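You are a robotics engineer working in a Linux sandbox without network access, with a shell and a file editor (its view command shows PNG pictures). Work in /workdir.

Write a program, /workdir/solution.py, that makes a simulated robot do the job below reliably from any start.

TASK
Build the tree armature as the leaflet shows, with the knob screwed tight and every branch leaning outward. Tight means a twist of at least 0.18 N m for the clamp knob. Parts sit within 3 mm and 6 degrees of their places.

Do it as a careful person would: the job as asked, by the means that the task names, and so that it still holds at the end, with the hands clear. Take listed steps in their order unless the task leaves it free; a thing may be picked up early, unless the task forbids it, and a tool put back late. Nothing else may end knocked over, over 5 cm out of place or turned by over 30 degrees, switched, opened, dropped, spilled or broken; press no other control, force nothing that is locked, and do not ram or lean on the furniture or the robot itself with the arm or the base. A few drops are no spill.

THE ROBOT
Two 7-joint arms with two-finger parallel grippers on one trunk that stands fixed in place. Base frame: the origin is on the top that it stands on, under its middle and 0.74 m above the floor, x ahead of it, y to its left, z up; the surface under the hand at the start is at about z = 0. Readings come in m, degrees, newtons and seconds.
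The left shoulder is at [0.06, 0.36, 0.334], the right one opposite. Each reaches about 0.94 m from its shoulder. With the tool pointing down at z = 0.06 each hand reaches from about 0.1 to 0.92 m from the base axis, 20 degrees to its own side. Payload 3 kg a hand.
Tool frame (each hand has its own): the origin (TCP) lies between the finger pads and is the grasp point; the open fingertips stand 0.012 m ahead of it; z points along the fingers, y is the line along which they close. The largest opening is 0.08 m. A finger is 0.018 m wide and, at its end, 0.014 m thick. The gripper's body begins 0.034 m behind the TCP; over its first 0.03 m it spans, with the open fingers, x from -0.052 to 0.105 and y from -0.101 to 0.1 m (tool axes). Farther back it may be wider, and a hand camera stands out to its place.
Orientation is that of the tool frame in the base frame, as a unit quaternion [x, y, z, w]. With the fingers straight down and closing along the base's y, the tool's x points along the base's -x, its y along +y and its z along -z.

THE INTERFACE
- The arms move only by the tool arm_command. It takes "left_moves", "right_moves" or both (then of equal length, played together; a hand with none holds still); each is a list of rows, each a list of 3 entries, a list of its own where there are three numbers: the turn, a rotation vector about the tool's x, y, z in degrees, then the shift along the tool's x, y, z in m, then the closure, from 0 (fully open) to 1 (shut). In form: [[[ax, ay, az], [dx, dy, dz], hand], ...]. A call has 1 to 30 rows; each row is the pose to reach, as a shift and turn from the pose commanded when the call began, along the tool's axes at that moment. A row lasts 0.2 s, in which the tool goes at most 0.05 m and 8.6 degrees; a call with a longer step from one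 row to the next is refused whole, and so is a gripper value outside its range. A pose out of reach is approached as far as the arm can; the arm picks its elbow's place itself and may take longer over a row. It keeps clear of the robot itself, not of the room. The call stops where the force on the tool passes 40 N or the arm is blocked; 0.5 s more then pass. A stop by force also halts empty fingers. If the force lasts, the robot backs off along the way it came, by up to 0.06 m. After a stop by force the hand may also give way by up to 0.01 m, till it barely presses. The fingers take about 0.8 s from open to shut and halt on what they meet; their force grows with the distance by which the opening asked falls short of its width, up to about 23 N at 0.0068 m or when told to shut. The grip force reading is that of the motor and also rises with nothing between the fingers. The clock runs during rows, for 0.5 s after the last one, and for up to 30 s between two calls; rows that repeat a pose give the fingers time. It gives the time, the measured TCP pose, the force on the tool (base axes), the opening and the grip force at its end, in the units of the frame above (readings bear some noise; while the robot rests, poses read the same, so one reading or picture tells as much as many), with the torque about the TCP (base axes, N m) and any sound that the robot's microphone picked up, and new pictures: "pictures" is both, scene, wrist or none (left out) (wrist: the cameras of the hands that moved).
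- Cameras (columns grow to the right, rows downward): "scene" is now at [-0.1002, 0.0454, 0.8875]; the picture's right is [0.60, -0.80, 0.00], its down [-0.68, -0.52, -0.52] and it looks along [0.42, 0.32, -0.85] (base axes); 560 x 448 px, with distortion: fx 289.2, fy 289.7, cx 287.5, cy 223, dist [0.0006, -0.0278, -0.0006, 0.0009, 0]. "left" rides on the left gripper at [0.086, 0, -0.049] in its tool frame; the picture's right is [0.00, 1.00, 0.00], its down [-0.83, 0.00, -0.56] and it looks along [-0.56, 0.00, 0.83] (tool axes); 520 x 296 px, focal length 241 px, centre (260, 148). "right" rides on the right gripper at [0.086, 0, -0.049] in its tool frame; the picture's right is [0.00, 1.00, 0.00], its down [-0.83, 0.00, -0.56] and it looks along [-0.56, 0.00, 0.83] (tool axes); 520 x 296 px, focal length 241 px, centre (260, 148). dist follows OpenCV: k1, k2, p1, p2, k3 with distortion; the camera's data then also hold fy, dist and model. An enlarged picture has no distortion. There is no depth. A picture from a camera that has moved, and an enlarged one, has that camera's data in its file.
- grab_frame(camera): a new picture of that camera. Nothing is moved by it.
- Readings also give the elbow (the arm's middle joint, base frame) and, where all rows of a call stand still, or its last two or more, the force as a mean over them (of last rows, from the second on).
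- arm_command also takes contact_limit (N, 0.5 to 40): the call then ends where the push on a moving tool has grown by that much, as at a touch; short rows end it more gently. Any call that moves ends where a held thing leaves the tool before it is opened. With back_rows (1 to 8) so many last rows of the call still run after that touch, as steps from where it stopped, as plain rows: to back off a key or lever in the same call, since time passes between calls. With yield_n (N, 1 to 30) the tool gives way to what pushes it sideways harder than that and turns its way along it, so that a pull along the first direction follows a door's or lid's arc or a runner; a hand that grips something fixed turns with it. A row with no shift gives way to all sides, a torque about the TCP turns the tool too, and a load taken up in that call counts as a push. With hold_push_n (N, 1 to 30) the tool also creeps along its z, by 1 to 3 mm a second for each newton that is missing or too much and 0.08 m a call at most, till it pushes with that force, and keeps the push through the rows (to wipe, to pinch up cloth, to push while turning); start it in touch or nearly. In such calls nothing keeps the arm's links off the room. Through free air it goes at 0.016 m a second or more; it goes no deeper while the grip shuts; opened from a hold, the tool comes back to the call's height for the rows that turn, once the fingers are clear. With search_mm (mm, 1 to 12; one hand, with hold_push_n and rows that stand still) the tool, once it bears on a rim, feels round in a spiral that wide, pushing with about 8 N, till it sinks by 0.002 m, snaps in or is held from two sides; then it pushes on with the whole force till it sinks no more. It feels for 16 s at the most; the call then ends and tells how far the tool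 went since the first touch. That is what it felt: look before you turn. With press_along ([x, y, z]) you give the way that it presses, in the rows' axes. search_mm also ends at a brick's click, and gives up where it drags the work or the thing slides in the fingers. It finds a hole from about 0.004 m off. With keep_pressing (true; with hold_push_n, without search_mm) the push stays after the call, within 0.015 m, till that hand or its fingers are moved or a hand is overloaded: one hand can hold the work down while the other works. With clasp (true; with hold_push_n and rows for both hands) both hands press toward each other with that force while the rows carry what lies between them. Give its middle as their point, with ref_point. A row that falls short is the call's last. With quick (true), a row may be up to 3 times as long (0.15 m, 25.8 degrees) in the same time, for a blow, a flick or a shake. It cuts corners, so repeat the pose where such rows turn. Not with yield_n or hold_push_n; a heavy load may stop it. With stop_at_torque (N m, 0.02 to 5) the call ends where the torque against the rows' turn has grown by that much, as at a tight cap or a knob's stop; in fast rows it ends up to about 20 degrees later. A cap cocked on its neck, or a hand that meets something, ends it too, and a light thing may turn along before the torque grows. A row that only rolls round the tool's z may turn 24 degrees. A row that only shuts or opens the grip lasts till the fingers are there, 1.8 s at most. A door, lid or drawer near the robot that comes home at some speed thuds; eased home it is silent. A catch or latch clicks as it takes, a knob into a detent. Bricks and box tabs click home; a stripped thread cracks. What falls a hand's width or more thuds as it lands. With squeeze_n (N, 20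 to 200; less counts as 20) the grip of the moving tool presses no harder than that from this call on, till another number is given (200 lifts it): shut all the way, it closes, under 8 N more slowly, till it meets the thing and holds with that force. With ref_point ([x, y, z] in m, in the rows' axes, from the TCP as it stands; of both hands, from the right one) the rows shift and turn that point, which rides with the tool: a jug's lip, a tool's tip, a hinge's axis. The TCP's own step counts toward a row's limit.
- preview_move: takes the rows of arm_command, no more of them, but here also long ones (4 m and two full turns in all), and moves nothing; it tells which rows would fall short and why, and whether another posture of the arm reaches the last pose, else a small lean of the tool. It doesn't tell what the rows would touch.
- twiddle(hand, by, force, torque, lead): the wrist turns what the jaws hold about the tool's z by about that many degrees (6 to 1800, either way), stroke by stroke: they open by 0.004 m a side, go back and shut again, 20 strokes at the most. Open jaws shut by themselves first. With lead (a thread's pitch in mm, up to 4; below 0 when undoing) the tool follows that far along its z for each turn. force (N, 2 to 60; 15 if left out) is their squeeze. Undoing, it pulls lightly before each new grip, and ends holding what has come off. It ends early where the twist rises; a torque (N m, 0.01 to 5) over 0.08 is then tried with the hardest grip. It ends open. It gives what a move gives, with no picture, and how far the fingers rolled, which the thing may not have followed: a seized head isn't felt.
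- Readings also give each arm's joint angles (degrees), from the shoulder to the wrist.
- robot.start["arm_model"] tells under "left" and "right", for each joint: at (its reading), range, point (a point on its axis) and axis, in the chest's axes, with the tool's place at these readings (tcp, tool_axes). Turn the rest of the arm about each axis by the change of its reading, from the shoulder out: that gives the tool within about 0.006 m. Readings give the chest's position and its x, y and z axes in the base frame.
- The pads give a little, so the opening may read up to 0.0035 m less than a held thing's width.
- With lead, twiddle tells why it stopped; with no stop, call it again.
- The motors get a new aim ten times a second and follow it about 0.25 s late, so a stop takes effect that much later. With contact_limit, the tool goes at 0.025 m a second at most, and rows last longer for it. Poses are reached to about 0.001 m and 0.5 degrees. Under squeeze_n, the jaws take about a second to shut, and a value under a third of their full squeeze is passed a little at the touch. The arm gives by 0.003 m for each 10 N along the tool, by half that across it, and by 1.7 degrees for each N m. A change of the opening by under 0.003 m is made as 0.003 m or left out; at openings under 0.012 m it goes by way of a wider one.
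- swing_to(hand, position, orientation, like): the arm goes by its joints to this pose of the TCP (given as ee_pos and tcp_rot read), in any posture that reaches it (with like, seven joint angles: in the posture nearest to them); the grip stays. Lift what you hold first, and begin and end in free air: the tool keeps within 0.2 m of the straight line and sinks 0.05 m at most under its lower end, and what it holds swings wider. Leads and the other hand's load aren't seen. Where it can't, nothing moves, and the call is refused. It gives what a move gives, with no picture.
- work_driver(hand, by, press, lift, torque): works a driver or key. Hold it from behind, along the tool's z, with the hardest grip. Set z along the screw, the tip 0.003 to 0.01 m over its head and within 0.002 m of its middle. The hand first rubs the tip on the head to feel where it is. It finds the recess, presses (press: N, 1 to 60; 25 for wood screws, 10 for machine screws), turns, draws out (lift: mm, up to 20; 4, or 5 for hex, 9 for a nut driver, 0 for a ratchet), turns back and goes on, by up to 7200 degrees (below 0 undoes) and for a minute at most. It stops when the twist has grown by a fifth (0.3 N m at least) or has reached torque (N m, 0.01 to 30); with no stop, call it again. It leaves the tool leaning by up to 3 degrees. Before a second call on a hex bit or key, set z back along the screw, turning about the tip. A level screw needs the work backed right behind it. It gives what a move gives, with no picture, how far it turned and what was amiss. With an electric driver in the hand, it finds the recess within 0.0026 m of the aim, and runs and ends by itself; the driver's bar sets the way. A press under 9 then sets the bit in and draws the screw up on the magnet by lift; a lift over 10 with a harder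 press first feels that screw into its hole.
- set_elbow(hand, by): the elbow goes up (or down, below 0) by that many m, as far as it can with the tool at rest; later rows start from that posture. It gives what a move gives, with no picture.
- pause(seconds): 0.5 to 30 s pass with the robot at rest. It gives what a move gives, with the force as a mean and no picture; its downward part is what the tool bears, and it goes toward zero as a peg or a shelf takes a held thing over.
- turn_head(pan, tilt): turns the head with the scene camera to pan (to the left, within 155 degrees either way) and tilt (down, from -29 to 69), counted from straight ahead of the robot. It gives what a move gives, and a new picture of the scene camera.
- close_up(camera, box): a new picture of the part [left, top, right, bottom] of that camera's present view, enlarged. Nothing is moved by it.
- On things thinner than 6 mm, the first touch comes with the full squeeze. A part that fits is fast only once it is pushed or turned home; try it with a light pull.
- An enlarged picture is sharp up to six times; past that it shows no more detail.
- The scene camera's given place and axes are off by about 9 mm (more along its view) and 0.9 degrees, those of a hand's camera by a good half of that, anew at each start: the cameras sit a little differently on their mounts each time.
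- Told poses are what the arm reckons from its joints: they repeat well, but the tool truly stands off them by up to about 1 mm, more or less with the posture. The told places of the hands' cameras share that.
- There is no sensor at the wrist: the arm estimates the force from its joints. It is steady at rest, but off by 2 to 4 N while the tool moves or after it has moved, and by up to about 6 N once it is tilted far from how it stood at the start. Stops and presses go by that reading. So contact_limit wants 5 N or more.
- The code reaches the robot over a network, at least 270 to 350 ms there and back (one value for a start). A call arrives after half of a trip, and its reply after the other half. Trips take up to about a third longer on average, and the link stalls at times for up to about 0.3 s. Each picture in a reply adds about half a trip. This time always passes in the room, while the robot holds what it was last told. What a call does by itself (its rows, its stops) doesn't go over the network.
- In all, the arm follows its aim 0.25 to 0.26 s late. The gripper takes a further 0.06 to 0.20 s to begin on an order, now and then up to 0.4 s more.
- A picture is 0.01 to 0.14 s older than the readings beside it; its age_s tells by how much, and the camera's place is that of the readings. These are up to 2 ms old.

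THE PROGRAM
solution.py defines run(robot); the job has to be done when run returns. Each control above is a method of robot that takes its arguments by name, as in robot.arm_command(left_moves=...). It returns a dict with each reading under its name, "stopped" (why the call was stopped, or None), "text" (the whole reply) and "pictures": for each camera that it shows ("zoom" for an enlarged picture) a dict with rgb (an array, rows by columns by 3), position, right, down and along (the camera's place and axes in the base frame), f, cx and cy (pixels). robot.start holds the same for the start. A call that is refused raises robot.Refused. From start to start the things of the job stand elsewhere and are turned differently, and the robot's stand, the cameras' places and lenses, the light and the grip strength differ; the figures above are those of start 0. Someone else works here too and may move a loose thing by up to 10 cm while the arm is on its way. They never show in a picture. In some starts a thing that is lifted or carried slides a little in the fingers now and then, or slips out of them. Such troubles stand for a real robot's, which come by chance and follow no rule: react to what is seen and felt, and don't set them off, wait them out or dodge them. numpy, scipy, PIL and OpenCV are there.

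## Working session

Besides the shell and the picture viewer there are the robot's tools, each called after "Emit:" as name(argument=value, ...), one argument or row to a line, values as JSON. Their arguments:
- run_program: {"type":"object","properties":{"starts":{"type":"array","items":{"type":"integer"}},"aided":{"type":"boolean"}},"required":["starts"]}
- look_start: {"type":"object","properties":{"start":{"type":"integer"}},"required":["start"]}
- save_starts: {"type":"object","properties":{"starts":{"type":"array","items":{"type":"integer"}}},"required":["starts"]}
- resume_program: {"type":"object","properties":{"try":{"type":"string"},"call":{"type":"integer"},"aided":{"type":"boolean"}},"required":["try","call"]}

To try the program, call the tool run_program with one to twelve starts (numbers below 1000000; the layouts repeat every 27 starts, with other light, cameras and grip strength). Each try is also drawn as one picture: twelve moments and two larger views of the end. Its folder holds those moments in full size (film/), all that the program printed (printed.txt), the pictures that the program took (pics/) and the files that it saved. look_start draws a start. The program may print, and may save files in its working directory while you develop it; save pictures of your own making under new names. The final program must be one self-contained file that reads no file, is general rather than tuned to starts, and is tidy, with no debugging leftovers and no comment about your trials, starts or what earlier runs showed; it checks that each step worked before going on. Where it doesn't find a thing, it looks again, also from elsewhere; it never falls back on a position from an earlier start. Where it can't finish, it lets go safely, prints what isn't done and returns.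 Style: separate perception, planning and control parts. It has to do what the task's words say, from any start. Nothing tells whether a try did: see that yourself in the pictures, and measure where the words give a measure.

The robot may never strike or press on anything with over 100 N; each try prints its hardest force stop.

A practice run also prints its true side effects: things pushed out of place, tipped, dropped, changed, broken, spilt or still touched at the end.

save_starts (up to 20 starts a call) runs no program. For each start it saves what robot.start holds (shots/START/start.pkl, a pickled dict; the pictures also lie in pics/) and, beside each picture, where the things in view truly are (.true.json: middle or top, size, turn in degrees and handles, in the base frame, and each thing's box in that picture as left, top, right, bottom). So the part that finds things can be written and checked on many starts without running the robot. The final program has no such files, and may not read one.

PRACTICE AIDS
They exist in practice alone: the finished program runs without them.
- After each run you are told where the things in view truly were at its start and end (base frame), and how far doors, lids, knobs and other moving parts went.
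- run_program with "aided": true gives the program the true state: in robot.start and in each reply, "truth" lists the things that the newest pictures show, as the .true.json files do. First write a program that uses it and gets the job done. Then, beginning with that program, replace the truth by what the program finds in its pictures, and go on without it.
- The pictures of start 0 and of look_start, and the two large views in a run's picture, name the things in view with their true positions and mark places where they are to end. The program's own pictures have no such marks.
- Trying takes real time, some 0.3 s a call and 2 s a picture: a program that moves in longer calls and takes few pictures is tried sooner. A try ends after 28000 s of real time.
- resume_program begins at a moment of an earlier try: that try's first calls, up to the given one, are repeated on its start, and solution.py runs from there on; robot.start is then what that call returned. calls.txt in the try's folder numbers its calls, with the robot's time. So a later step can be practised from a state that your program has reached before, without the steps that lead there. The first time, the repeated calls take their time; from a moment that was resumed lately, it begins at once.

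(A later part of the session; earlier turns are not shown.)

Emit:
run_program(
  starts=[0,1,2,3,4,5,6,7,8,36,38,39],
  aided=true,
)

```text
start 0: the program ran to its end; ended at 955 s after 416 calls; force stops 0; side effects: none; picture: runs/018_start0/film.png
truly, at the start (base frame, m): armature board middle [0.313, 0.389, 0.023], turned -90.0 degrees; square post middle [0.364, 0.521, 0.082], turned -95.0 degrees; large cork ring middle [0.201, 0.196, 0.008], turned -107.0 degrees; medium cork ring middle [0.162, 0.081, 0.008], turned -74.0 degrees; small cork ring middle [0.184, 0.271, 0.008], turned -107.0 degrees; four-way hub middle [0.377, 0.213, 0.01], turned -87.0 degrees; two-way hub middle [0.496, 0.115, 0.01], turned -101.0 degrees; long branch middle [0.417, 0.753, 0.055], turned -5.0 degrees; long branch middle [0.413, 0.716, 0.055], turned -5.0 degrees; long branch middle [0.41, 0.678, 0.055], turned -5.0 degrees; long branch middle [0.406, 0.64, 0.055], turned -5.0 degrees; short branch middle [0.386, 0.604, 0.043], turned -5.0 degrees; short branch middle [0.382, 0.566, 0.043], turned -5.0 degrees; branch holder middle [0.384, 0.636, 0.011], turned -95.0 degrees; armature leaflet middle [0.582, 0.438, 0.133], turned -94.0 degrees; short log middle [0.38, -0.145, 0.025], turned -100.0 degrees
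truly, at the end (base frame, m): armature board middle [0.37, 0.128, 0.023], turned -92.0 degrees; square post middle [0.37, 0.128, 0.102], turned 180.0 degrees; large cork ring middle [0.371, 0.128, 0.057], turned -1.0 degrees; medium cork ring middle [0.37, 0.128, 0.073], turned -89.0 degrees; four-way hub middle [0.371, 0.128, 0.107], turned 88.0 degrees; spacer middle [0.371, 0.128, 0.132], turned -91.0 degrees; two-way hub middle [0.37, 0.127, 0.157], turned -91.0 degrees; long branch middle [0.34, 0.719, 0.017], turned -101.0 degrees; long branch middle [0.413, 0.715, 0.055], turned -5.0 degrees; long branch middle [0.409, 0.677, 0.055], turned -5.0 degrees; long branch middle [0.406, 0.64, 0.055], turned -5.0 degrees; short branch middle [0.386, 0.603, 0.043], turned -5.0 degrees; short branch middle [0.382, 0.566, 0.043], turned -5.0 degrees; clamp knob middle [0.37, 0.128, 0.177], turned 65.0 degrees; tall log middle [0.41, -0.305, 0.06], turned 180.0 degrees; medium log middle [0.395, -0.225, 0.042], turned -140.0 degrees
Trying again: the grip missed the medium ring
Trying again: the long branch has slipped out of the left hand
Trying again: the grip missed the long branch
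Trying again: the grip missed the long branch
Trying again: the grip missed the long branch
Trying again: the grip missed the long branch
Trying again: the grip missed the long branch
Giving up: the grip missed the long branch
Not done: fit the long branch, fit the long branch, fit the long branch, fit the long branch, fit the short branch, fit the short branch
clock 955 wall 2143 calls 416

start 1: the program ran to its end; ended at 580 s after 360 calls; force stops 0; side effects: none; picture: runs/018_start1/film.png
truly, at the start (base frame, m): armature board middle [0.281, 0.265, 0.023], turned -100.0 degrees; square post middle [0.448, 0.416, 0.082], turned -73.0 degrees; large cork ring middle [0.179, 0.075, 0.008], turned -107.0 degrees; medium cork ring middle [0.175, -0.077, 0.008], turned -82.0 degrees; small cork ring middle [0.29, 0.092, 0.008], turned -84.0 degrees; four-way hub middle [0.427, 0.092, 0.01], turned -89.0 degrees; two-way hub middle [0.376, -0.057, 0.01], turned -115.0 degrees; long branch middle [0.409, 0.651, 0.055], turned 17.0 degrees; long branch middle [0.42, 0.615, 0.055], turned 17.0 degrees; long branch middle [0.431, 0.578, 0.055], turned 17.0 degrees; long branch middle [0.442, 0.542, 0.055], turned 17.0 degrees; short branch middle [0.437, 0.501, 0.043], turned 17.0 degrees; short branch middle [0.448, 0.464, 0.043], turned 17.0 degrees; armature leaflet middle [0.624, 0.27, 0.133], turned -90.0 degrees; branch holder middle [0.422, 0.53, 0.011], turned -73.0 degrees; short log middle [0.38, -0.245, 0.025], turned -100.0 degrees
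truly, at the end (base frame, m): armature board middle [0.411, 0.254, 0.023], turned -100.0 degrees; square post middle [0.411, 0.254, 0.102], turned 170.0 degrees; large cork ring middle [0.411, 0.254, 0.057], turned -99.0 degrees; medium cork ring middle [0.411, 0.254, 0.073], turned -99.0 degrees; small cork ring middle [0.411, 0.254, 0.089], turned -99.0 degrees; four-way hub middle [0.411, 0.254, 0.107], turned -10.0 degrees; spacer middle [0.213, 0.493, 0.012], turned 167.0 degrees; two-way hub middle [0.376, -0.057, 0.01], turned -115.0 degrees; long branch middle [0.409, 0.651, 0.055], turned 17.0 degrees; long branch middle [0.42, 0.615, 0.055], turned 17.0 degrees; long branch middle [0.431, 0.578, 0.055], turned 17.0 degrees; long branch middle [0.442, 0.542, 0.055], turned 17.0 degrees; short branch middle [0.437, 0.501, 0.043], turned 17.0 degrees; short branch middle [0.448, 0.464, 0.043], turned 17.0 degrees; tall log middle [0.41, -0.405, 0.06], turned 180.0 degrees; medium log middle [0.395, -0.325, 0.042], turned -140.0 degrees
Trying again: the spacer has slipped out of the left hand
Trying again: the spacer is not seen clearly
Trying again: the spacer is not seen clearly
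Trying again: the spacer is not seen clearly
Trying again: the spacer is not seen clearly
Trying again: the spacer is not seen clearly
Giving up: the spacer is not seen clearly
Not done: fit the two-way hub, fit the spacer, fit the knob, fit the long branch, fit the long branch, fit the long branch, fit the long branch, fit the short branch, fit the short branch, tighten the knob
clock 580 wall 1053 calls 360

start 2: the program ran to its end; ended at 1207 s after 564 calls; force stops 0; side effects: none; picture: runs/018_start2/film.png
truly, at the start (base frame, m): armature board middle [0.306, 0.286, 0.023], turned -85.0 degrees; square post middle [0.452, 0.382, 0.082], turned -88.0 degrees; large cork ring middle [0.148, 0.093, 0.008], turned -85.0 degrees; medium cork ring middle [0.311, -0.074, 0.008], turned -92.0 degrees; small cork ring middle [0.222, 0.123, 0.008], turned -78.0 degrees; four-way hub middle [0.394, 0.095, 0.01], turned -93.0 degrees; spacer middle [0.277, 0.44, 0.015], turned -92.0 degrees; two-way hub middle [0.508, -0.028, 0.01], turned -90.0 degrees; long branch middle [0.476, 0.619, 0.055], turned 2.0 degrees; long branch middle [0.477, 0.581, 0.055], turned 2.0 degrees; long branch middle [0.478, 0.543, 0.055], turned 2.0 degrees; long branch middle [0.479, 0.505, 0.055], turned 2.0 degrees; short branch middle [0.464, 0.467, 0.043], turned 2.0 degrees; short branch middle [0.465, 0.429, 0.043], turned 2.0 degrees; armature leaflet middle [0.626, 0.274, 0.133], turned -90.0 degrees; branch holder middle [0.458, 0.499, 0.011], turned -88.0 degrees
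truly, at the end (base frame, m): armature board middle [0.403, 0.176, 0.023], turned -86.0 degrees; square post middle [0.403, 0.176, 0.102], turned 94.0 degrees; large cork ring middle [0.404, 0.175, 0.057], turned -84.0 degrees; medium cork ring middle [0.404, 0.176, 0.073], turned 4.0 degrees; small cork ring middle [0.404, 0.175, 0.089], turned -86.0 degrees; four-way hub middle [0.404, 0.175, 0.107], turned 94.0 degrees; spacer middle [0.404, 0.175, 0.132], turned -86.0 degrees; two-way hub middle [0.403, 0.175, 0.157], turned -86.0 degrees; long branch middle [0.33, 0.171, 0.15], turned -176.0 degrees; long branch middle [0.477, 0.181, 0.15], turned 4.0 degrees; long branch middle [0.409, 0.102, 0.15], turned -86.0 degrees; long branch middle [0.399, 0.249, 0.15], turned 94.0 degrees; short branch middle [0.4, 0.215, 0.188], turned 94.0 degrees; short branch middle [0.406, 0.135, 0.188], turned -86.0 degrees; clamp knob middle [0.403, 0.176, 0.177], turned 111.0 degrees; tall log middle [0.41, -0.405, 0.06], turned 180.0 degrees
Trying again: the grip missed the four-way hub
Trying again: the post has slipped out of the left hand
Trying again: the long branch has slipped out of the left hand
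The armature is built.
clock 1207 wall 2918 calls 564

start 3: the program ran to its end; ended at 552 s after 292 calls; force stops 0; side effects: none; picture: runs/018_start3/film.png
truly, at the start (base frame, m): armature board middle [0.304, 0.268, 0.023], turned -86.0 degrees; square post middle [0.393, 0.457, 0.082], turned -87.0 degrees; large cork ring middle [0.203, 0.069, 0.008], turned -97.0 degrees; medium cork ring middle [0.168, -0.02, 0.008], turned -77.0 degrees; small cork ring middle [0.276, 0.069, 0.008], turned -73.0 degrees; four-way hub middle [0.378, 0.077, 0.01], turned -94.0 degrees; spacer middle [0.327, 0.393, 0.015], turned -96.0 degrees; two-way hub middle [0.503, 0.005, 0.01], turned -81.0 degrees; long branch middle [0.411, 0.694, 0.055], turned 3.0 degrees; long branch middle [0.413, 0.657, 0.055], turned 3.0 degrees; long branch middle [0.415, 0.619, 0.055], turned 3.0 degrees; long branch middle [0.417, 0.581, 0.055], turned 3.0 degrees; short branch middle [0.402, 0.542, 0.043], turned 3.0 degrees; short branch middle [0.404, 0.504, 0.043], turned 3.0 degrees; clamp knob middle [0.292, 0.5, 0.01], turned -146.0 degrees; branch holder middle [0.396, 0.573, 0.011], turned -87.0 degrees
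truly, at the end (base frame, m): armature board middle [0.391, 0.168, 0.023], turned -85.0 degrees; square post middle [0.391, 0.168, 0.102], turned -86.0 degrees; large cork ring middle [0.391, 0.168, 0.057], turned -85.0 degrees; medium cork ring middle [0.391, 0.168, 0.073], turned -86.0 degrees; small cork ring middle [0.391, 0.168, 0.089], turned 94.0 degrees; four-way hub middle [0.391, 0.168, 0.107], turned 4.0 degrees; spacer middle [0.377, 0.399, 0.015], turned -128.0 degrees; two-way hub middle [0.503, 0.005, 0.01], turned -81.0 degrees; long branch middle [0.411, 0.694, 0.055], turned 3.0 degrees; long branch middle [0.413, 0.657, 0.055], turned 3.0 degrees; long branch middle [0.415, 0.619, 0.055], turned 3.0 degrees; long branch middle [0.417, 0.581, 0.055], turned 3.0 degrees; short branch middle [0.402, 0.542, 0.043], turned 3.0 degrees; short branch middle [0.404, 0.504, 0.043], turned 3.0 degrees; tall log middle [0.41, -0.405, 0.06], turned 180.0 degrees; medium log middle [0.395, -0.325, 0.042], turned -140.0 degrees
Trying again: the spacer has slipped out of the right hand
Trying again: the grip missed the spacer
Trying again: the grip missed the spacer
Trying again: the grip missed the spacer
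Trying again: the grip missed the spacer
Trying again: the grip missed the spacer
Giving up: the grip missed the spacer
Not done: fit the two-way hub, fit the spacer, fit the knob, fit the long branch, fit the long branch, fit the long branch, fit the long branch, fit the short branch, fit the short branch, tighten the knob
clock 551 wall 1016 calls 292

start 4: the program ran to its end; ended at 1177 s after 570 calls; force stops 0; side effects: none; picture: runs/018_start4/film.png
truly, at the start (base frame, m): armature board middle [0.364, 0.255, 0.023], turned -81.0 degrees; square post middle [0.393, 0.455, 0.082], turned -101.0 degrees; large cork ring middle [0.184, 0.103, 0.008], turned -103.0 degrees; medium cork ring middle [0.213, -0.056, 0.008], turned -112.0 degrees; small cork ring middle [0.143, 0.231, 0.008], turned -119.0 degrees; four-way hub middle [0.402, 0.084, 0.01], turned -95.0 degrees; spacer middle [0.37, 0.389, 0.015], turned -53.0 degrees; two-way hub middle [0.492, -0.047, 0.01], turned -101.0 degrees; long branch middle [0.468, 0.681, 0.055], turned -11.0 degrees; long branch middle [0.461, 0.644, 0.055], turned -11.0 degrees; long branch middle [0.454, 0.607, 0.055], turned -11.0 degrees; long branch middle [0.446, 0.569, 0.055], turned -11.0 degrees; short branch middle [0.423, 0.535, 0.043], turned -11.0 degrees; short branch middle [0.415, 0.498, 0.043], turned -11.0 degrees; clamp knob middle [0.218, 0.384, 0.01], turned -148.0 degrees; armature leaflet middle [0.607, 0.239, 0.133], turned -92.0 degrees
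truly, at the end (base frame, m): armature board middle [0.383, 0.135, 0.023], turned -81.0 degrees; square post middle [0.383, 0.135, 0.102], turned -170.0 degrees; large cork ring middle [0.383, 0.136, 0.057], turned -81.0 degrees; medium cork ring middle [0.383, 0.136, 0.073], turned -81.0 degrees; small cork ring middle [0.383, 0.135, 0.089], turned -171.0 degrees; four-way hub middle [0.383, 0.135, 0.107], turned -171.0 degrees; spacer middle [0.383, 0.135, 0.132], turned -170.0 degrees; two-way hub middle [0.383, 0.135, 0.157], turned -80.0 degrees; long branch middle [0.456, 0.146, 0.15], turned 9.0 degrees; long branch middle [0.311, 0.124, 0.15], turned -171.0 degrees; long branch middle [0.372, 0.208, 0.15], turned 99.0 degrees; long branch middle [0.395, 0.062, 0.15], turned -81.0 degrees; short branch middle [0.377, 0.174, 0.188], turned 100.0 degrees; short branch middle [0.39, 0.096, 0.188], turned -80.0 degrees; clamp knob middle [0.383, 0.135, 0.177], turned -111.0 degrees; tall log middle [0.41, -0.405, 0.06], turned 180.0 degrees
Trying again: the two-way hub has slipped out of the left hand
Trying again: the grip missed the knob
Trying again: the long branch has slipped out of the left hand
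Trying again: the fingers did not get round the long branch
The armature is built.
clock 1177 wall 3016 calls 570

start 5: the program ran to its end; ended at 546 s after 310 calls; force stops 0; side effects: none; picture: runs/018_start5/film.png
truly, at the start (base frame, m): armature board middle [0.355, 0.363, 0.023], turned -81.0 degrees; square post middle [0.378, 0.528, 0.082], turned -102.0 degrees; large cork ring middle [0.293, 0.146, 0.008], turned -81.0 degrees; medium cork ring middle [0.236, 0.058, 0.008], turned -125.0 degrees; small cork ring middle [0.302, 0.223, 0.008], turned -107.0 degrees; four-way hub middle [0.398, 0.192, 0.01], turned -94.0 degrees; two-way hub middle [0.371, 0.057, 0.01], turned -90.0 degrees; long branch middle [0.455, 0.753, 0.055], turned -12.0 degrees; long branch middle [0.448, 0.716, 0.055], turned -12.0 degrees; long branch middle [0.44, 0.679, 0.055], turned -12.0 degrees; long branch middle [0.432, 0.641, 0.055], turned -12.0 degrees; short branch middle [0.408, 0.607, 0.043], turned -12.0 degrees; short branch middle [0.401, 0.57, 0.043], turned -12.0 degrees; clamp knob middle [0.306, 0.61, 0.01], turned 155.0 degrees; branch holder middle [0.409, 0.64, 0.011], turned -102.0 degrees; armature leaflet middle [0.613, 0.341, 0.133], turned -89.0 degrees
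truly, at the end (base frame, m): armature board middle [0.404, 0.263, 0.023], turned -81.0 degrees; square post middle [0.329, 0.411, 0.011], turned -10.0 degrees; large cork ring middle [0.293, 0.146, 0.008], turned -81.0 degrees; medium cork ring middle [0.236, 0.058, 0.008], turned -125.0 degrees; small cork ring middle [0.479, 0.04, 0.008], turned 163.0 degrees; four-way hub middle [0.3, 0.72, 0.01], turned -4.0 degrees; spacer middle [0.217, 0.53, 0.015], turned -90.0 degrees; two-way hub middle [0.371, 0.057, 0.01], turned -90.0 degrees; long branch middle [0.455, 0.753, 0.055], turned -12.0 degrees; long branch middle [0.448, 0.716, 0.055], turned -12.0 degrees; long branch middle [0.44, 0.678, 0.055], turned -12.0 degrees; long branch middle [0.432, 0.641, 0.055], turned -12.0 degrees; short branch middle [0.408, 0.607, 0.043], turned -12.0 degrees; short branch middle [0.4, 0.57, 0.043], turned -12.0 degrees; clamp knob middle [0.306, 0.61, 0.01], turned 155.0 degrees; tall log middle [0.41, -0.305, 0.06], turned 180.0 degrees
Trying again: the post has slipped out of the left hand
Trying again: the post is not seen clearly
Trying again: the post is not seen clearly
Trying again: the post is not seen clearly
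Trying again: the post is not seen clearly
Trying again: the post is not seen clearly
Giving up: the post is not seen clearly
Not done: fit the post, fit the large ring, fit the medium ring, fit the small ring, fit the four-way hub, fit the two-way hub, fit the spacer, fit the knob, fit the long branch, fit the long branch, fit the long branch, fit the long branch, fit the short branch, fit the short branch, tighten the knob
clock 546 wall 926 calls 310

start 6: the program ran to its end; ended at 961 s after 456 calls; force stops 0; side effects: none; picture: runs/018_start6/film.png
truly, at the start (base frame, m): armature board middle [0.355, 0.277, 0.023], turned -102.0 degrees; square post middle [0.375, 0.455, 0.082], turned -109.0 degrees; large cork ring middle [0.178, 0.027, 0.008], turned -100.0 degrees; medium cork ring middle [0.276, -0.022, 0.008], turned -57.0 degrees; small cork ring middle [0.235, 0.096, 0.008], turned -93.0 degrees; four-way hub middle [0.438, 0.096, 0.01], turned -78.0 degrees; spacer middle [0.296, 0.44, 0.015], turned -102.0 degrees; two-way hub middle [0.401, -0.05, 0.01], turned -112.0 degrees; long branch middle [0.479, 0.669, 0.055], turned -19.0 degrees; long branch middle [0.467, 0.633, 0.055], turned -19.0 degrees; long branch middle [0.455, 0.597, 0.055], turned -19.0 degrees; long branch middle [0.443, 0.561, 0.055], turned -19.0 degrees; short branch middle [0.415, 0.53, 0.043], turned -19.0 degrees; short branch middle [0.403, 0.494, 0.043], turned -19.0 degrees; clamp knob middle [0.297, 0.543, 0.01], turned -149.0 degrees; branch holder middle [0.42, 0.562, 0.011], turned -109.0 degrees
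truly, at the end (base frame, m): armature board middle [0.394, 0.157, 0.023], turned -103.0 degrees; square post middle [0.394, 0.157, 0.102], turned -104.0 degrees; large cork ring middle [0.393, 0.157, 0.057], turned -15.0 degrees; medium cork ring middle [0.394, 0.157, 0.073], turned 75.0 degrees; small cork ring middle [0.394, 0.157, 0.089], turned 75.0 degrees; four-way hub middle [0.394, 0.157, 0.107], turned -105.0 degrees; spacer middle [0.394, 0.157, 0.132], turned -106.0 degrees; two-way hub middle [0.394, 0.157, 0.157], turned -104.0 degrees; long branch middle [0.465, 0.138, 0.15], turned -15.0 degrees; long branch middle [0.322, 0.177, 0.15], turned 165.0 degrees; long branch middle [0.413, 0.229, 0.15], turned 75.0 degrees; long branch middle [0.374, 0.086, 0.15], turned -105.0 degrees; short branch middle [0.403, 0.196, 0.188], turned 76.0 degrees; short branch middle [0.384, 0.118, 0.188], turned -104.0 degrees; clamp knob middle [0.394, 0.157, 0.177], turned 142.0 degrees; tall log middle [0.41, -0.405, 0.06], turned 180.0 degrees
The armature is built.
clock 961 wall 2582 calls 456

start 7: the program ran to its end; ended at 1940 s after 737 calls; force stops 0; side effects: none; picture: runs/018_start7/film.png
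truly, at the start (base frame, m): armature board middle [0.293, 0.274, 0.023], turned -84.0 degrees; square post middle [0.457, 0.387, 0.082], turned -88.0 degrees; large cork ring middle [0.182, 0.051, 0.008], turned -114.0 degrees; medium cork ring middle [0.332, 0.026, 0.008], turned -86.0 degrees; small cork ring middle [0.23, 0.133, 0.008], turned -120.0 degrees; four-way hub middle [0.442, 0.096, 0.01], turned -79.0 degrees; spacer middle [0.268, 0.397, 0.015], turned -77.0 degrees; two-way hub middle [0.414, -0.062, 0.01], turned -103.0 degrees; long branch middle [0.48, 0.624, 0.055], turned 2.0 degrees; long branch middle [0.481, 0.586, 0.055], turned 2.0 degrees; long branch middle [0.482, 0.548, 0.055], turned 2.0 degrees; long branch middle [0.484, 0.51, 0.055], turned 2.0 degrees; short branch middle [0.468, 0.472, 0.043], turned 2.0 degrees; short branch middle [0.469, 0.434, 0.043], turned 2.0 degrees; branch holder middle [0.462, 0.504, 0.011], turned -88.0 degrees; armature leaflet middle [0.62, 0.272, 0.133], turned -89.0 degrees
truly, at the end (base frame, m): armature board middle [0.413, 0.206, 0.023], turned -84.0 degrees; square post middle [0.481, 0.218, 0.054], turned -81.0 degrees; large cork ring middle [0.182, 0.051, 0.008], turned -114.0 degrees; medium cork ring middle [0.332, 0.026, 0.008], turned -86.0 degrees; small cork ring middle [0.23, 0.133, 0.008], turned -120.0 degrees; four-way hub middle [0.442, 0.04, 0.01], turned -172.0 degrees; spacer middle [0.268, 0.397, 0.015], turned -77.0 degrees; two-way hub middle [0.414, -0.062, 0.01], turned -103.0 degrees; long branch middle [0.48, 0.624, 0.055], turned 2.0 degrees; long branch middle [0.481, 0.586, 0.055], turned 2.0 degrees; long branch middle [0.482, 0.548, 0.055], turned 2.0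 degrees; long branch middle [0.484, 0.51, 0.055], turned 2.0 degrees; short branch middle [0.468, 0.472, 0.043], turned 2.0 degrees; short branch middle [0.469, 0.434, 0.043], turned 2.0 degrees; tall log middle [0.41, -0.405, 0.06], turned 180.0 degrees; medium log middle [0.395, -0.325, 0.042], turned -140.0 degrees
Trying again: the grip missed the four-way hub
Trying again: the post has slipped out of the left hand
Trying again: not found: post
Trying again: not found: post
Trying again: not found: post
Trying again: not found: post
Trying again: not found: post
Giving up: not found: post
Not done: fit the post, fit the large ring, fit the medium ring, fit the small ring, fit the four-way hub, fit the two-way hub, fit the spacer, fit the knob, fit the long branch, fit the long branch, fit the long branch, fit the long branch, fit the short branch, fit the short branch, tighten the knob
clock 1940 wall 3729 calls 737

start 8: the program ran to its end; ended at 1265 s after 630 calls; force stops 0; side effects: none; picture: runs/018_start8/film.png
truly, at the start (base frame, m): armature board middle [0.335, 0.255, 0.023], turned -83.0 degrees; square post middle [0.358, 0.407, 0.082], turned -102.0 degrees; large cork ring middle [0.278, 0.044, 0.008], turned -88.0 degrees; medium cork ring middle [0.188, -0.022, 0.008], turned -63.0 degrees; small cork ring middle [0.147, 0.189, 0.008], turned -88.0 degrees; four-way hub middle [0.404, 0.083, 0.01], turned -81.0 degrees; spacer middle [0.294, 0.41, 0.015], turned -76.0 degrees; two-way hub middle [0.371, -0.079, 0.01], turned -89.0 degrees; long branch middle [0.439, 0.631, 0.055], turned -12.0 degrees; long branch middle [0.431, 0.594, 0.055], turned -12.0 degrees; long branch middle [0.422, 0.557, 0.055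], turned -12.0 degrees; long branch middle [0.414, 0.52, 0.055], turned -12.0 degrees; short branch middle [0.39, 0.486, 0.043], turned -12.0 degrees; short branch middle [0.381, 0.449, 0.043], turned -12.0 degrees; armature leaflet middle [0.613, 0.197, 0.133], turned -91.0 degrees; branch holder middle [0.391, 0.519, 0.011], turned -102.0 degrees
truly, at the end (base frame, m): armature board middle [0.404, 0.246, 0.023], turned -83.0 degrees; square post middle [0.404, 0.246, 0.102], turned -82.0 degrees; large cork ring middle [0.404, 0.246, 0.057], turned 5.0 degrees; medium cork ring middle [0.404, 0.246, 0.073], turned -83.0 degrees; four-way hub middle [0.404, 0.246, 0.107], turned -173.0 degrees; spacer middle [0.404, 0.246, 0.132], turned -83.0 degrees; two-way hub middle [0.404, 0.246, 0.157], turned -83.0 degrees; long branch middle [0.412, 0.173, 0.15], turned -83.0 degrees; long branch middle [0.396, 0.32, 0.15], turned 97.0 degrees; long branch middle [0.477, 0.255, 0.15], turned 7.0 degrees; long branch middle [0.331, 0.238, 0.15], turned -173.0 degrees; short branch middle [0.399, 0.286, 0.188], turned 97.0 degrees; short branch middle [0.381, 0.45, 0.043], turned -13.0 degrees; clamp knob middle [0.404, 0.246, 0.177], turned 154.0 degrees; tall log middle [0.41, -0.405, 0.06], turned 180.0 degrees; medium log middle [0.395, -0.325, 0.042], turned -140.0 degrees
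Trying again: the grip missed the medium ring
Trying again: the fingers did not get round the short branch
Trying again: the fingers did not get round the short branch
Trying again: the fingers did not get round the short branch
Trying again: the fingers did not get round the short branch
Trying again: the fingers did not get round the short branch
Trying again: the fingers did not get round the short branch
Giving up: the fingers did not get round the short branch
Not done: fit the short branch
clock 1265 wall 3306 calls 630

start 36: the program ran to its end; ended at 796 s after 467 calls; force stops 0; side effects: none; picture: runs/018_start36/film.png
truly, at the start (base frame, m): armature board middle [0.353, 0.274, 0.023], turned -92.0 degrees; square post middle [0.408, 0.43, 0.082], turned -89.0 degrees; large cork ring middle [0.181, 0.117, 0.008], turned -118.0 degrees; medium cork ring middle [0.177, -0.069, 0.008], turned -98.0 degrees; small cork ring middle [0.276, 0.123, 0.008], turned -103.0 degrees; four-way hub middle [0.387, 0.09, 0.01], turned -109.0 degrees; spacer middle [0.337, 0.396, 0.015], turned -116.0 degrees; two-way hub middle [0.481, -0.052, 0.01], turned -116.0 degrees; long branch middle [0.436, 0.666, 0.055], turned 1.0 degrees; long branch middle [0.437, 0.628, 0.055], turned 1.0 degrees; long branch middle [0.437, 0.59, 0.055], turned 1.0 degrees; long branch middle [0.437, 0.552, 0.055], turned 1.0 degrees; short branch middle [0.421, 0.514, 0.043], turned 1.0 degrees; short branch middle [0.421, 0.476, 0.043], turned 1.0 degrees; armature leaflet middle [0.617, 0.248, 0.133], turned -90.0 degrees; branch holder middle [0.415, 0.546, 0.011], turned -89.0 degrees
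truly, at the end (base frame, m): armature board middle [0.413, 0.255, 0.023], turned -92.0 degrees; square post middle [0.413, 0.255, 0.102], turned -92.0 degrees; large cork ring middle [0.413, 0.255, 0.057], turned 89.0 degrees; medium cork ring middle [0.413, 0.255, 0.073], turned 89.0 degrees; small cork ring middle [0.413, 0.255, 0.089], turned 179.0 degrees; four-way hub middle [0.413, 0.255, 0.107], turned -92.0 degrees; spacer middle [0.287, 0.425, 0.012], turned 106.0 degrees; two-way hub middle [0.481, -0.052, 0.01], turned -116.0 degrees; long branch middle [0.436, 0.666, 0.055], turned 1.0 degrees; long branch middle [0.436, 0.628, 0.055], turned 1.0 degrees; long branch middle [0.437, 0.59, 0.055], turned 1.0 degrees; long branch middle [0.437, 0.552, 0.055], turned 1.0 degrees; short branch middle [0.421, 0.514, 0.043], turned 1.0 degrees; short branch middle [0.421, 0.476, 0.043], turned 1.0 degrees; tall log middle [0.41, -0.405, 0.06], turned 180.0 degrees; medium log middle [0.395, -0.325, 0.042], turned -140.0 degrees
Trying again: the four-way hub has slipped out of the left hand
Trying again: the four-way hub has slipped out of the right hand
Trying again: the spacer has slipped out of the right hand
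Trying again: the spacer is not seen clearly
Trying again: the spacer is not seen clearly
Trying again: the spacer is not seen clearly
Trying again: the spacer is not seen clearly
Trying again: the spacer is not seen clearly
Giving up: the spacer is not seen clearly
Not done: fit the two-way hub, fit the spacer, fit the knob, fit the long branch, fit the long branch, fit the long branch, fit the long branch, fit the short branch, fit the short branch, tighten the knob
clock 796 wall 1431 calls 467

start 38: the program ran to its end; ended at 936 s after 431 calls; force stops 0; side effects: none; picture: runs/018_start38/film.png
truly, at the start (base frame, m): armature board middle [0.344, 0.264, 0.023], turned -83.0 degrees; square post middle [0.376, 0.457, 0.082], turned -107.0 degrees; large cork ring middle [0.176, 0.025, 0.008], turned -87.0 degrees; medium cork ring middle [0.266, 0.005, 0.008], turned -111.0 degrees; small cork ring middle [0.205, 0.208, 0.008], turned -60.0 degrees; four-way hub middle [0.386, 0.076, 0.01], turned -79.0 degrees; two-way hub middle [0.379, -0.078, 0.01], turned -87.0 degrees; long branch middle [0.476, 0.673, 0.055], turned -17.0 degrees; long branch middle [0.464, 0.637, 0.055], turned -17.0 degrees; long branch middle [0.453, 0.601, 0.055], turned -17.0 degrees; long branch middle [0.442, 0.564, 0.055], turned -17.0 degrees; short branch middle [0.414, 0.533, 0.043], turned -17.0 degrees; short branch middle [0.403, 0.497, 0.043], turned -17.0 degrees; armature leaflet middle [0.594, 0.151, 0.133], turned -98.0 degrees; branch holder middle [0.419, 0.565, 0.011], turned -107.0 degrees; short log middle [0.38, -0.245, 0.025], turned -100.0 degrees
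truly, at the end (base frame, m): armature board middle [0.374, 0.145, 0.023], turned -84.0 degrees; square post middle [0.373, 0.145, 0.102], turned -84.0 degrees; large cork ring middle [0.374, 0.145, 0.057], turned -84.0 degrees; medium cork ring middle [0.373, 0.145, 0.073], turned -84.0 degrees; small cork ring middle [0.374, 0.145, 0.089], turned 96.0 degrees; four-way hub middle [0.374, 0.145, 0.107], turned -84.0 degrees; spacer middle [0.374, 0.145, 0.132], turned 96.0 degrees; two-way hub middle [0.374, 0.145, 0.157], turned -84.0 degrees; long branch middle [0.453, 0.211, 0.005], turned -113.0 degrees; long branch middle [0.464, 0.637, 0.055], turned -17.0 degrees; long branch middle [0.453, 0.601, 0.055], turned -17.0 degrees; long branch middle [0.441, 0.564, 0.055], turned -17.0 degrees; short branch middle [0.414, 0.533, 0.043], turned -17.0 degrees; short branch middle [0.403, 0.497, 0.043], turned -17.0 degrees; clamp knob middle [0.373, 0.145, 0.177], turned 125.0 degrees; tall log middle [0.41, -0.405, 0.06], turned 180.0 degrees
Trying again: the spacer has slipped out of the left hand
Trying again: the two-way hub has slipped out of the left hand
Trying again: the long branch has slipped out of the left hand
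Trying again: there is no way for the long branch to its place
Trying again: there is no way for the long branch to its place
Trying again: there is no way for the long branch to its place
Trying again: there is no way for the long branch to its place
Trying again: there is no way for the long branch to its place
Giving up: there is no way for the long branch to its place
Not done: fit the long branch, fit the long branch, fit the long branch, fit the long branch, fit the short branch, fit the short branch
clock 936 wall 2272 calls 431

start 39: the program ran to its end; ended at 882 s after 424 calls; force stops 0; side effects: none; picture: runs/018_start39/film.png
truly, at the start (base frame, m): armature board middle [0.331, 0.371, 0.023], turned -101.0 degrees; square post middle [0.436, 0.522, 0.082], turned -76.0 degrees; large cork ring middle [0.178, 0.185, 0.008], turned -92.0 degrees; medium cork ring middle [0.168, 0.06, 0.008], turned -115.0 degrees; small cork ring middle [0.272, 0.204, 0.008], turned -77.0 degrees; four-way hub middle [0.386, 0.17, 0.01], turned -94.0 degrees; two-way hub middle [0.47, 0.077, 0.01], turned -91.0 degrees; long branch middle [0.409, 0.759, 0.055], turned 14.0 degrees; long branch middle [0.418, 0.722, 0.055], turned 14.0 degrees; long branch middle [0.427, 0.685, 0.055], turned 14.0 degrees; long branch middle [0.436, 0.648, 0.055], turned 14.0 degrees; short branch middle [0.429, 0.607, 0.043], turned 14.0 degrees; short branch middle [0.438, 0.57, 0.043], turned 14.0 degrees; branch holder middle [0.416, 0.637, 0.011], turned -76.0 degrees; armature leaflet middle [0.611, 0.352, 0.133], turned -89.0 degrees; short log middle [0.38, -0.145, 0.025], turned -100.0 degrees
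truly, at the end (base frame, m): armature board middle [0.402, 0.245, 0.023], turned -102.0 degrees; square post middle [0.402, 0.245, 0.102], turned 168.0 degrees; large cork ring middle [0.401, 0.245, 0.057], turned -104.0 degrees; medium cork ring middle [0.402, 0.245, 0.073], turned -103.0 degrees; small cork ring middle [0.402, 0.245, 0.089], turned 77.0 degrees; four-way hub middle [0.402, 0.245, 0.107], turned -103.0 degrees; spacer middle [0.401, 0.245, 0.132], turned 167.0 degrees; two-way hub middle [0.401, 0.245, 0.157], turned -102.0 degrees; long branch middle [0.43, 0.764, 0.015], turned 14.0 degrees; long branch middle [0.418, 0.722, 0.055], turned 14.0 degrees; long branch middle [0.427, 0.685, 0.055], turned 14.0 degrees; long branch middle [0.436, 0.648, 0.055], turned 14.0 degrees; short branch middle [0.429, 0.607, 0.043], turned 14.0 degrees; short branch middle [0.438, 0.57, 0.043], turned 14.0 degrees; clamp knob middle [0.402, 0.245, 0.177], turned 82.0 degrees; tall log middle [0.41, -0.305, 0.06], turned 180.0 degrees
Trying again: the small ring has slipped out of the left hand
Trying again: the post has slipped out of the left hand
Trying again: there is no way for the long branch to its place
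Trying again: there is no way for the long branch to its place
Trying again: there is no way for the long branch to its place
Trying again: there is no way for the long branch to its place
Trying again: there is no way for the long branch to its place
Trying again: there is no way for the long branch to its place
Giving up: there is no way for the long branch to its place
Not done: fit the long branch, fit the long branch, fit the long branch, fit the long branch, fit the short branch, fit the short branch
clock 882 wall 2224 calls 424
```

```bash
cd /workdir && t(){ echo "== $1"; awk "/$2/{f=1} f" runs/018_start$1/trace.txt | head -$3 | cut -c1-230; }; t 1 slipped 22; t 3 slipped 24; t 5 slipped 14
```

```text
== 1
197 370s TROUBLE order the spacer has slipped out of the left hand
204 383s FIND [] missing ['spacer']
206 387s   elbow [  -6.8  -52.8  -10.9  168.2   -8.4   49.5 -183.3]
209 394s   glide err [ 0.2 -0.   0.7  0.  -0.1 -0. ]
210 394s RECOVER spacer 2 [212.5 493.4  11.1] lean 90 ['1.00/143 [212. 493.  11.]', '0.72/180 [447. 417.   8.]', '0.70/226 [222. 491.  27.]', '0.70/248 [214. 490.  15.]'] 5s
210 394s FIND [] missing []
213 403s   preview left hand would fall short: row 1, 2, 3, 4 (row 1: joint 2, 4 at its end (1 is at the shoulder); short by 0.102 m and 0.0 degrees; another posture of the arm reaches the last pose)
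213 403s NOWAY left 13.974934775425194 [211.5 488.5  15.1]
216 406s   preview left hand would fall short: row 1, 2, 3, 4 (row 1: joint 2, 4 at its end (1 is at the shoulder); short by 0.102 m and 0.0 degrees; another posture of the arm reaches the last pose)
216 406s NOWAY left 23.974934775425194 [211.5 488.5  15.1]
219 410s   preview left hand would fall short: row 1, 2, 3, 4 (row 1: joint 2, 4 at its end (1 is at the shoulder); short by 0.102 m and 0.0 degrees; another posture of the arm reaches the last pose)
219 410s NOWAY left 33.9749347754252 [211.5 488.5  15.1]
222 413s   preview left hand would fall short: row 1, 2, 3, 4 (row 1: joint 2, 4 at its end (1 is at the shoulder); short by 0.102 m and 0.0 degrees; another posture of the arm reaches the last pose)
222 413s NOWAY left 43.97493477542519 [211.5 488.5  15.1]
225 417s   preview left hand would fall short: row 1, 2, 3, 4 (row 1: joint 2, 4 at its end (1 is at the shoulder); short by 0.102 m and 0.0 degrees; another posture of the arm reaches the last pose)
225 417s NOWAY left 53.9749347754252 [211.5 488.5  15.1]
228 420s   preview left hand would fall short: row 1, 2, 3, 4 (row 1: joint 2, 4 at its end (1 is at the shoulder); short by 0.102 m and 0.0 degrees; another posture of the arm reaches the last pose)
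228 420s NOWAY left 63.9749347754252 [211.5 488.5  15.1]
231 424s   preview left hand would fall short: row 1, 2, 3, 4 (row 1: joint 2, 4 at its end (1 is at the shoulder); short by 0.102 m and 0.0 degrees; another posture of the arm reaches the last pose)
231 424s NOWAY left 73.9749347754252 [211.5 488.5  15.1]
234 427s   preview left hand would fall short: row 1, 2, 3, 4 (row 1: joint 2, 4 at its end (1 is at the shoulder); short by 0.102 m and 0.0 degrees; another posture of the arm reaches the last pose)
234 427s NOWAY left 83.9749347754252 [211.5 488.5  15.1]
== 3
215 398s TROUBLE order the spacer has slipped out of the right hand
225 416s FIND [] missing ['spacer']
230 425s RECOVER spacer 2 [386.5 445.3  35.2] lean 90 ['0.72/174 [387. 445.  35.]', '0.70/226 [376. 399.   7.]', '0.69/180 [392. 456.   7.]', '0.68/278 [377. 399.  14.]'] 4s
230 425s FIND [] missing []
236 440s   fit  spacer 0.66/67 [ 1.5  7.8 -4.2  2.9 -3.3  4.8] at [380.8 425.4  33. ] 
238 447s   feel err [ 0.3  0.1  0.1  0.  -0.2  0.2] at [379.7 444.8  38.2] F [1.9 0.2 1.7] w 42.0 
238 447s REACH spacer left tilt 11 yaw -87 cost 1.9 [-15.5  12.    4.3 160.7  45.2  13.9  37.3]
239 448s TROUBLE grasp the grip missed the spacer
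245 456s   fit  spacer 0.64/67 [ 2.4  0.8 -0.6  0.1 -0.7 -0.4] at [380.  424.9  30.6] 
247 464s   feel err [ 0.1  0.2 -0.1 -0.  -0.  -0.1] at [379.  443.9  37.7] F [-0.7  0.1  1.3] w 42.0 
247 464s REACH spacer left tilt 10 yaw -87 cost 2.3 [-13.9  12.1   3.5 160.9  46.5  13.   36.8]
248 466s TROUBLE grasp the grip missed the spacer
254 474s   fit  spacer 0.62/67 [ 0.7  0.3 -0.  -0.1  0.2  0.1] at [379.8 424.4  31.3] 
256 481s   feel err [-0.2 -0.3 -0.5  0.   0.   0.2] at [379.1 444.1  37.7] F [-0.6 -1.   1.8] w 42.0 
256 481s REACH spacer left tilt 10 yaw -87 cost 2.5 [-12.3  12.2   2.  160.8  47.3  13.3  36.2]
257 483s TROUBLE grasp the grip missed the spacer
263 492s   fit  spacer 0.65/67 [ 1.8  0.1  0.6  0.3  0.3 -0.1] at [379.7 424.9  30. ] 
265 500s   feel err [ 0.   0.3  0.5  0.1 -0.1 -0.1] at [378.6 443.7  36.8] F [-0.9 -0.5  1.2] w 42.0 
265 500s REACH spacer left tilt 10 yaw -87 cost 2.4 [-10.7  12.3   0.7 160.7  48.4  13.4  35.4]
266 502s TROUBLE grasp the grip missed the spacer
272 510s   fit  spacer 0.66/67 [-0.   0.  -0.2 -0.   0.  -0. ] at [379.9 424.   31.8] 
274 518s   feel err [-0.3 -0.2  0.1  0.1 -0.1 -0.1] at [379.1 444.   37. ] F [-0.6 -0.3  1.2] w 42.0 
274 518s REACH spacer left tilt 10 yaw -87 cost 2.5 [ -9.1  12.4  -0.7 160.5  49.1  13.7  34.9]
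275 520s TROUBLE grasp the grip missed the spacer
== 5
125 242s TROUBLE order the post has slipped out of the left hand
131 249s FIND [] missing ['post']
136 258s RECOVER post 2 [329.1 410.9  11.5] lean 94 ['0.93/364 [329. 411.  12.]', '0.82/365 [331. 407.  21.]', '0.69/376 [342. 408.  13.]', '0.66/357 [348. 402.  27.]'] 3s
136 258s FIND [] missing []
139 269s   preview left hand would fall short: row 1, 2, 3, 4 (row 1: the arm would meet the robot's body; short by 0.102 m and 0.0 degrees; another posture of the arm reaches the last pose)
139 269s NOWAY left 10.899351026087704 [300.6 416.1  15.4]
142 274s   preview left hand would fall short: row 1, 2, 3, 4 (row 1: the arm would meet the robot's body; short by 0.173 m and 0.0 degrees; another posture of the arm reaches the last pose)
142 274s NOWAY left 20.761086231774325 [300.4 416.1  17.3]
144 279s   elbow [   0.   -56.4  -15.9  171.   -16.9   46.1 -174.3]
146 280s   preview left hand would fall short: row 1, 2, 3, 4 (row 1: the arm would meet the robot's body; short by 0.102 m and 0.0 degrees; another posture of the arm reaches the last pose)
146 280s NOWAY left 20.899351026087704 [300.6 416.1  15.4]
149 285s   preview left hand would fall short: row 1, 2, 3, 4 (row 1: the arm would meet the robot's body; short by 0.173 m and 0.0 degrees; another posture of the arm reaches the last pose)
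149 285s NOWAY left 30.761086231774325 [300.4 416.1  17.3]
151 290s   elbow [  -0.1  -56.5  -16.1  171.1  -17.1   45.9 -174.2]
```

```bash
cd /workdir && grep -h "INJECTED\|slipped\|missed the" runs/018_start*/trace.txt -H | grep -v "grip missed the \(long\|spacer\)" | sed 's/runs.018_start//; s/.trace.txt//' | cut -c1-110
```

```text
0:133 270s TROUBLE grasp the grip missed the medium ring
0:334 798s INJECTED DROP ('long branch', 'high') [407.4 740.5 356. ]
0:337 802s TROUBLE order the long branch has slipped out of the left hand
1:197 370s TROUBLE order the spacer has slipped out of the left hand
2:52 98s TROUBLE grasp the grip missed the four-way hub
2:129 261s INJECTED DROP ('post', 'high') [451.7 382.4 381.5]
2:132 266s TROUBLE order the post has slipped out of the left hand
2:385 890s INJECTED DROP ('long branch', 'hover') [332.2 170.5 199.4]
2:388 896s TROUBLE order the long branch has slipped out of the left hand
3:212 394s INJECTED DROP ('spacer', 'high') [377.3 399.  320.1]
3:215 398s TROUBLE order the spacer has slipped out of the right hand
36:181 328s TROUBLE order the four-way hub has slipped out of the left hand
36:213 386s INJECTED DROP ('four-way hub', 'hover') [413.3 253.8 237.4]
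36:216 392s TROUBLE order the four-way hub has slipped out of the right hand
36:277 513s TROUBLE order the spacer has slipped out of the right hand
38:238 443s INJECTED DROP ('spacer', 'hover') [372.  145.5 242. ]
38:241 450s TROUBLE order the spacer has slipped out of the left hand
38:265 499s INJECTED DROP ('two-way hub', 'arrive') [373.1 145.3 315.1]
38:268 504s TROUBLE order the two-way hub has slipped out of the left hand
38:359 826s INJECTED DROP ('long branch', 'arrive') [444.3 152.5 356.8]
38:362 831s TROUBLE order the long branch has slipped out of the left hand
39:54 108s INJECTED DROP ('small ring', 'high') [317.2 169.  312.3]
39:57 113s TROUBLE order the small ring has slipped out of the left hand
39:123 248s INJECTED DROP ('post', 'hover') [402.  244.3 150. ]
39:126 253s TROUBLE order the post has slipped out of the left hand
4:255 452s TROUBLE order the two-way hub has slipped out of the left hand
4:299 536s TROUBLE grasp the grip missed the knob
4:433 940s TROUBLE order the long branch has slipped out of the left hand
5:122 238s INJECTED DROP ('post', 'arrive') [405.3 262.3 381.5]
5:125 242s TROUBLE order the post has slipped out of the left hand
7:52 95s TROUBLE grasp the grip missed the four-way hub
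7:137 266s TROUBLE order the post has slipped out of the left hand
8:123 226s TROUBLE grasp the grip missed the medium ring
```

```bash
cd /workdir && t(){ echo "== $1"; awk "/$2/{f=1} f" runs/018_start$1/trace.txt | head -$3 | cut -c1-250; }; t 39 TIGHT 16;  t 38 "INJECTED DROP ..long" 22; grep -n "REACH\|feel err" runs/018_start8/trace.txt | tail -9 | cut -c1-250
```

```text
== 39
338 767s TIGHT [  0.4  -0.2 141.6]
344 779s   fit  holder 0.86/538 [ 0.5 -0.8 -0.5 -0.2 -0.   0. ] at [415.8 637.   -0.5] 
345 779s   fit  long branch 0.99/76 [0.  0.2 0.7 0.3 0.1 0.2] at [378.8 751.6   5.2] 
347 786s   feel err [-0.  -0.2 -0.4 -0.1  0.1 -0.2] at [393.2 755.2  54.8] F [-0.8  0.6  3. ] w 18.1 
347 786s REACH long branch left tilt 3 yaw 14 cost 2.5 [ -67.2   26.5   15.8  130.6  -19.7   27.7 -201. ]
348 788s   grip at [393.2 755.2  55. ] F [-0.7  0.6  3.4] w 9.5 27.6
349 789s   glide err [-0.1 -0.6 -0.7 -0.1  0.1 -0.2]
354 798s   fit  board 0.92/137 [-0.4 -0.   0.4  0.   0.   0.4] at [401.6 244.8   0.4] 
355 798s   fit  post 0.93/384 [-0.6 -0.3 -0.4 -0.1  0.6 -1. ] at [401.8 244.4  25.3] 
355 798s   fit  four-way hub 0.94/258 [-0.2 -0.1 -0.1 -0.2  0.   0.1] at [401.7 244.3  97.3] 
356 798s   fit held long branch 1.00/41 [ 3.4 -0.1 -2.7  0.1 -1.4 -0.1] at [446.  235.  150.3] 
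358 804s   feel err [ 2.  -0.  -4.8  0.   0.3 -0.1] at [454.2 233.3 150.9] F [-0.8 -0.7  2.5] w 9.5 stopped in row 6 (left hand): the force on the tool changed 
359 805s   glide err [-0.7 -0.1  0.1  0.   0.   0. ]
359 805s INSERT long branch False ((0, 0),) tilt 2 [ 1.4  0.1 46.9  0.  -0.3  0.1]
362 807s   fit  board 0.86/132 [ 0.1 -0.2  0.3 -0.   0.  -0.1] at [401.8 244.8   0.3] 
363 807s   fit  post 0.95/367 [ 0.   0.1  0.1 -0.3  0.1  0.1] at [402.  244.4  25.3] 
== 38
359 826s INJECTED DROP ('long branch', 'arrive') [444.3 152.5 356.8]
360 828s SOUND heard: thud
362 831s TROUBLE order the long branch has slipped out of the left hand
366 835s FIND [] missing ['long branch']
370 844s   glide err [ 0.2 -0.5  0.7  0.1  0.1 -0.2]
371 844s RECOVER long branch 2 [447.3 150.8 148.1] lean 6 ['0.77/191 [447. 151. 148.]', '0.54/82 [736. 541.  10.]', '0.50/271 [457. 126.  27.]', '0.49/71 [735. 557.  12.]'] 3s
371 844s FIND [] missing []
376 856s   glide err [-0.2 -0.2  0.7  0.   0.   0. ]
381 865s   fit  long branch 0.71/50 [-10.2  -0.3  19.    2.8  14.8   3.4] at [412.2 147.6 111.8] 
382 867s   glide err [ 0.  -0.7 -0.1 -0.3  0.   0.2]
383 872s   feel err [-0.3 -0.4 -0.1 -0.3  0.   0.2] at [431.8 147.6 159.3] F [0.  1.8 0.2] w 18.5 
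383 872s REACH long branch right tilt 10 yaw 10 cost 0.0 [  45.6   27.9    6.8  105.9    7.7   50.4 -143.4]
384 873s   grip at [431.8 147.1 159.5] F [-1.8  2.   1.7] w 8.8 25.4
388 877s   fit  board 0.82/146 [ 0.6  0.3 -0.2 -0.   0.  -0.3] at [373.9 145.4  -0.2] 
389 877s   fit  post 0.79/425 [ 0.1  0.2 -0.7 -0.8 -0.6 -0.6] at [374.5 145.4  24.7] 
389 877s   fit  four-way hub 0.79/291 [-0.2 -0.  -0.4 -0.1 -0.  -0. ] at [375.  145.6  96.5] 
390 877s   fit held long branch 0.58/38 [12.6 -0.3  1.8 -0.8  3.4  1.3] at [432.  151.3 145.5] 
391 881s   glide err [ 0.6 -0.4 -1.6  0.2 -0.1 -0.3]
392 884s   feel err [  1.   -0.3 -13.2   0.1   0.   -0.3] at [419.6 149.9 162.8] F [3.6 1.6 1.5] w 8.8 stopped in row 6 (right hand): the force on the tool changed
393 886s   glide err [-1.5  0.2  1.9  0.  -0.1  0. ]
393 886s INSERT long branch False ((0, 0),) tilt 4 [-0.4 -0.1 45.2  0.2  0.1  0.2]
395 888s   glide err [-2.1  0.   1.1 -0.2  0.   0.2]
269:486 1006s REACH short branch left tilt 3 yaw -13 cost 3.9 [  76.1  -32.9 -112.1  155.7  -71.    34.4 -164.3]
277:498 1026s   feel err [ 0.1  0.1 -2.2 -0.2  0.1  0.1] at [399.8 280.5 204.5] F [0.6 0.3 0.8] w 9.6 stopped in row 6 (left hand): the force on the tool changed 
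288:515 1054s   feel err [-13.9 -25.  -24.7  -0.3  -0.1   0.1] at [387.1 459.5 102. ] F [-0.1  0.7 -0.4] w 18.5 stopped in row 11 (left hand): the force on the tool changed
298:533 1088s   feel err [-13.9 -25.3 -24.8   0.1  -0.1   0.1] at [387.  459.8 102.3] F [-1.1  1.   1. ] w 18.5 stopped in row 11 (left hand): the force on the tool changed
310:551 1121s   feel err [-13.7 -24.8 -24.5   0.1   0.1   0.1] at [387.3 459.9 101.9] F [-1.   0.7  0.8] w 18.5 stopped in row 11 (left hand): the force on the tool changed
322:569 1154s   feel err [-14.1 -24.5 -24.2  -0.1  -0.1   0.4] at [387.2 459.2 101.8] F [-0.9  1.2  2. ] w 18.5 stopped in row 11 (left hand): the force on the tool changed
333:587 1188s   feel err [-13.4 -24.4 -24.2   0.1  -0.1   0.2] at [387.3 459.8 101.3] F [-0.3  0.4  2.5] w 18.1 stopped in row 11 (left hand): the force on the tool changed
345:605 1221s   feel err [-14.2 -24.7 -24.9   0.    0.1   0.1] at [387.4 459.1 102.5] F [-0.7  1.2  1.6] w 18.5 stopped in row 11 (left hand): the force on the tool changed
357:623 1254s   feel err [-13.6 -24.  -24.9  -0.1   0.1   0.3] at [388.  459.7 101.7] F [0.3 1.3 4.7] w 18.1 stopped in row 11 (left hand): the force on the tool changed
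```

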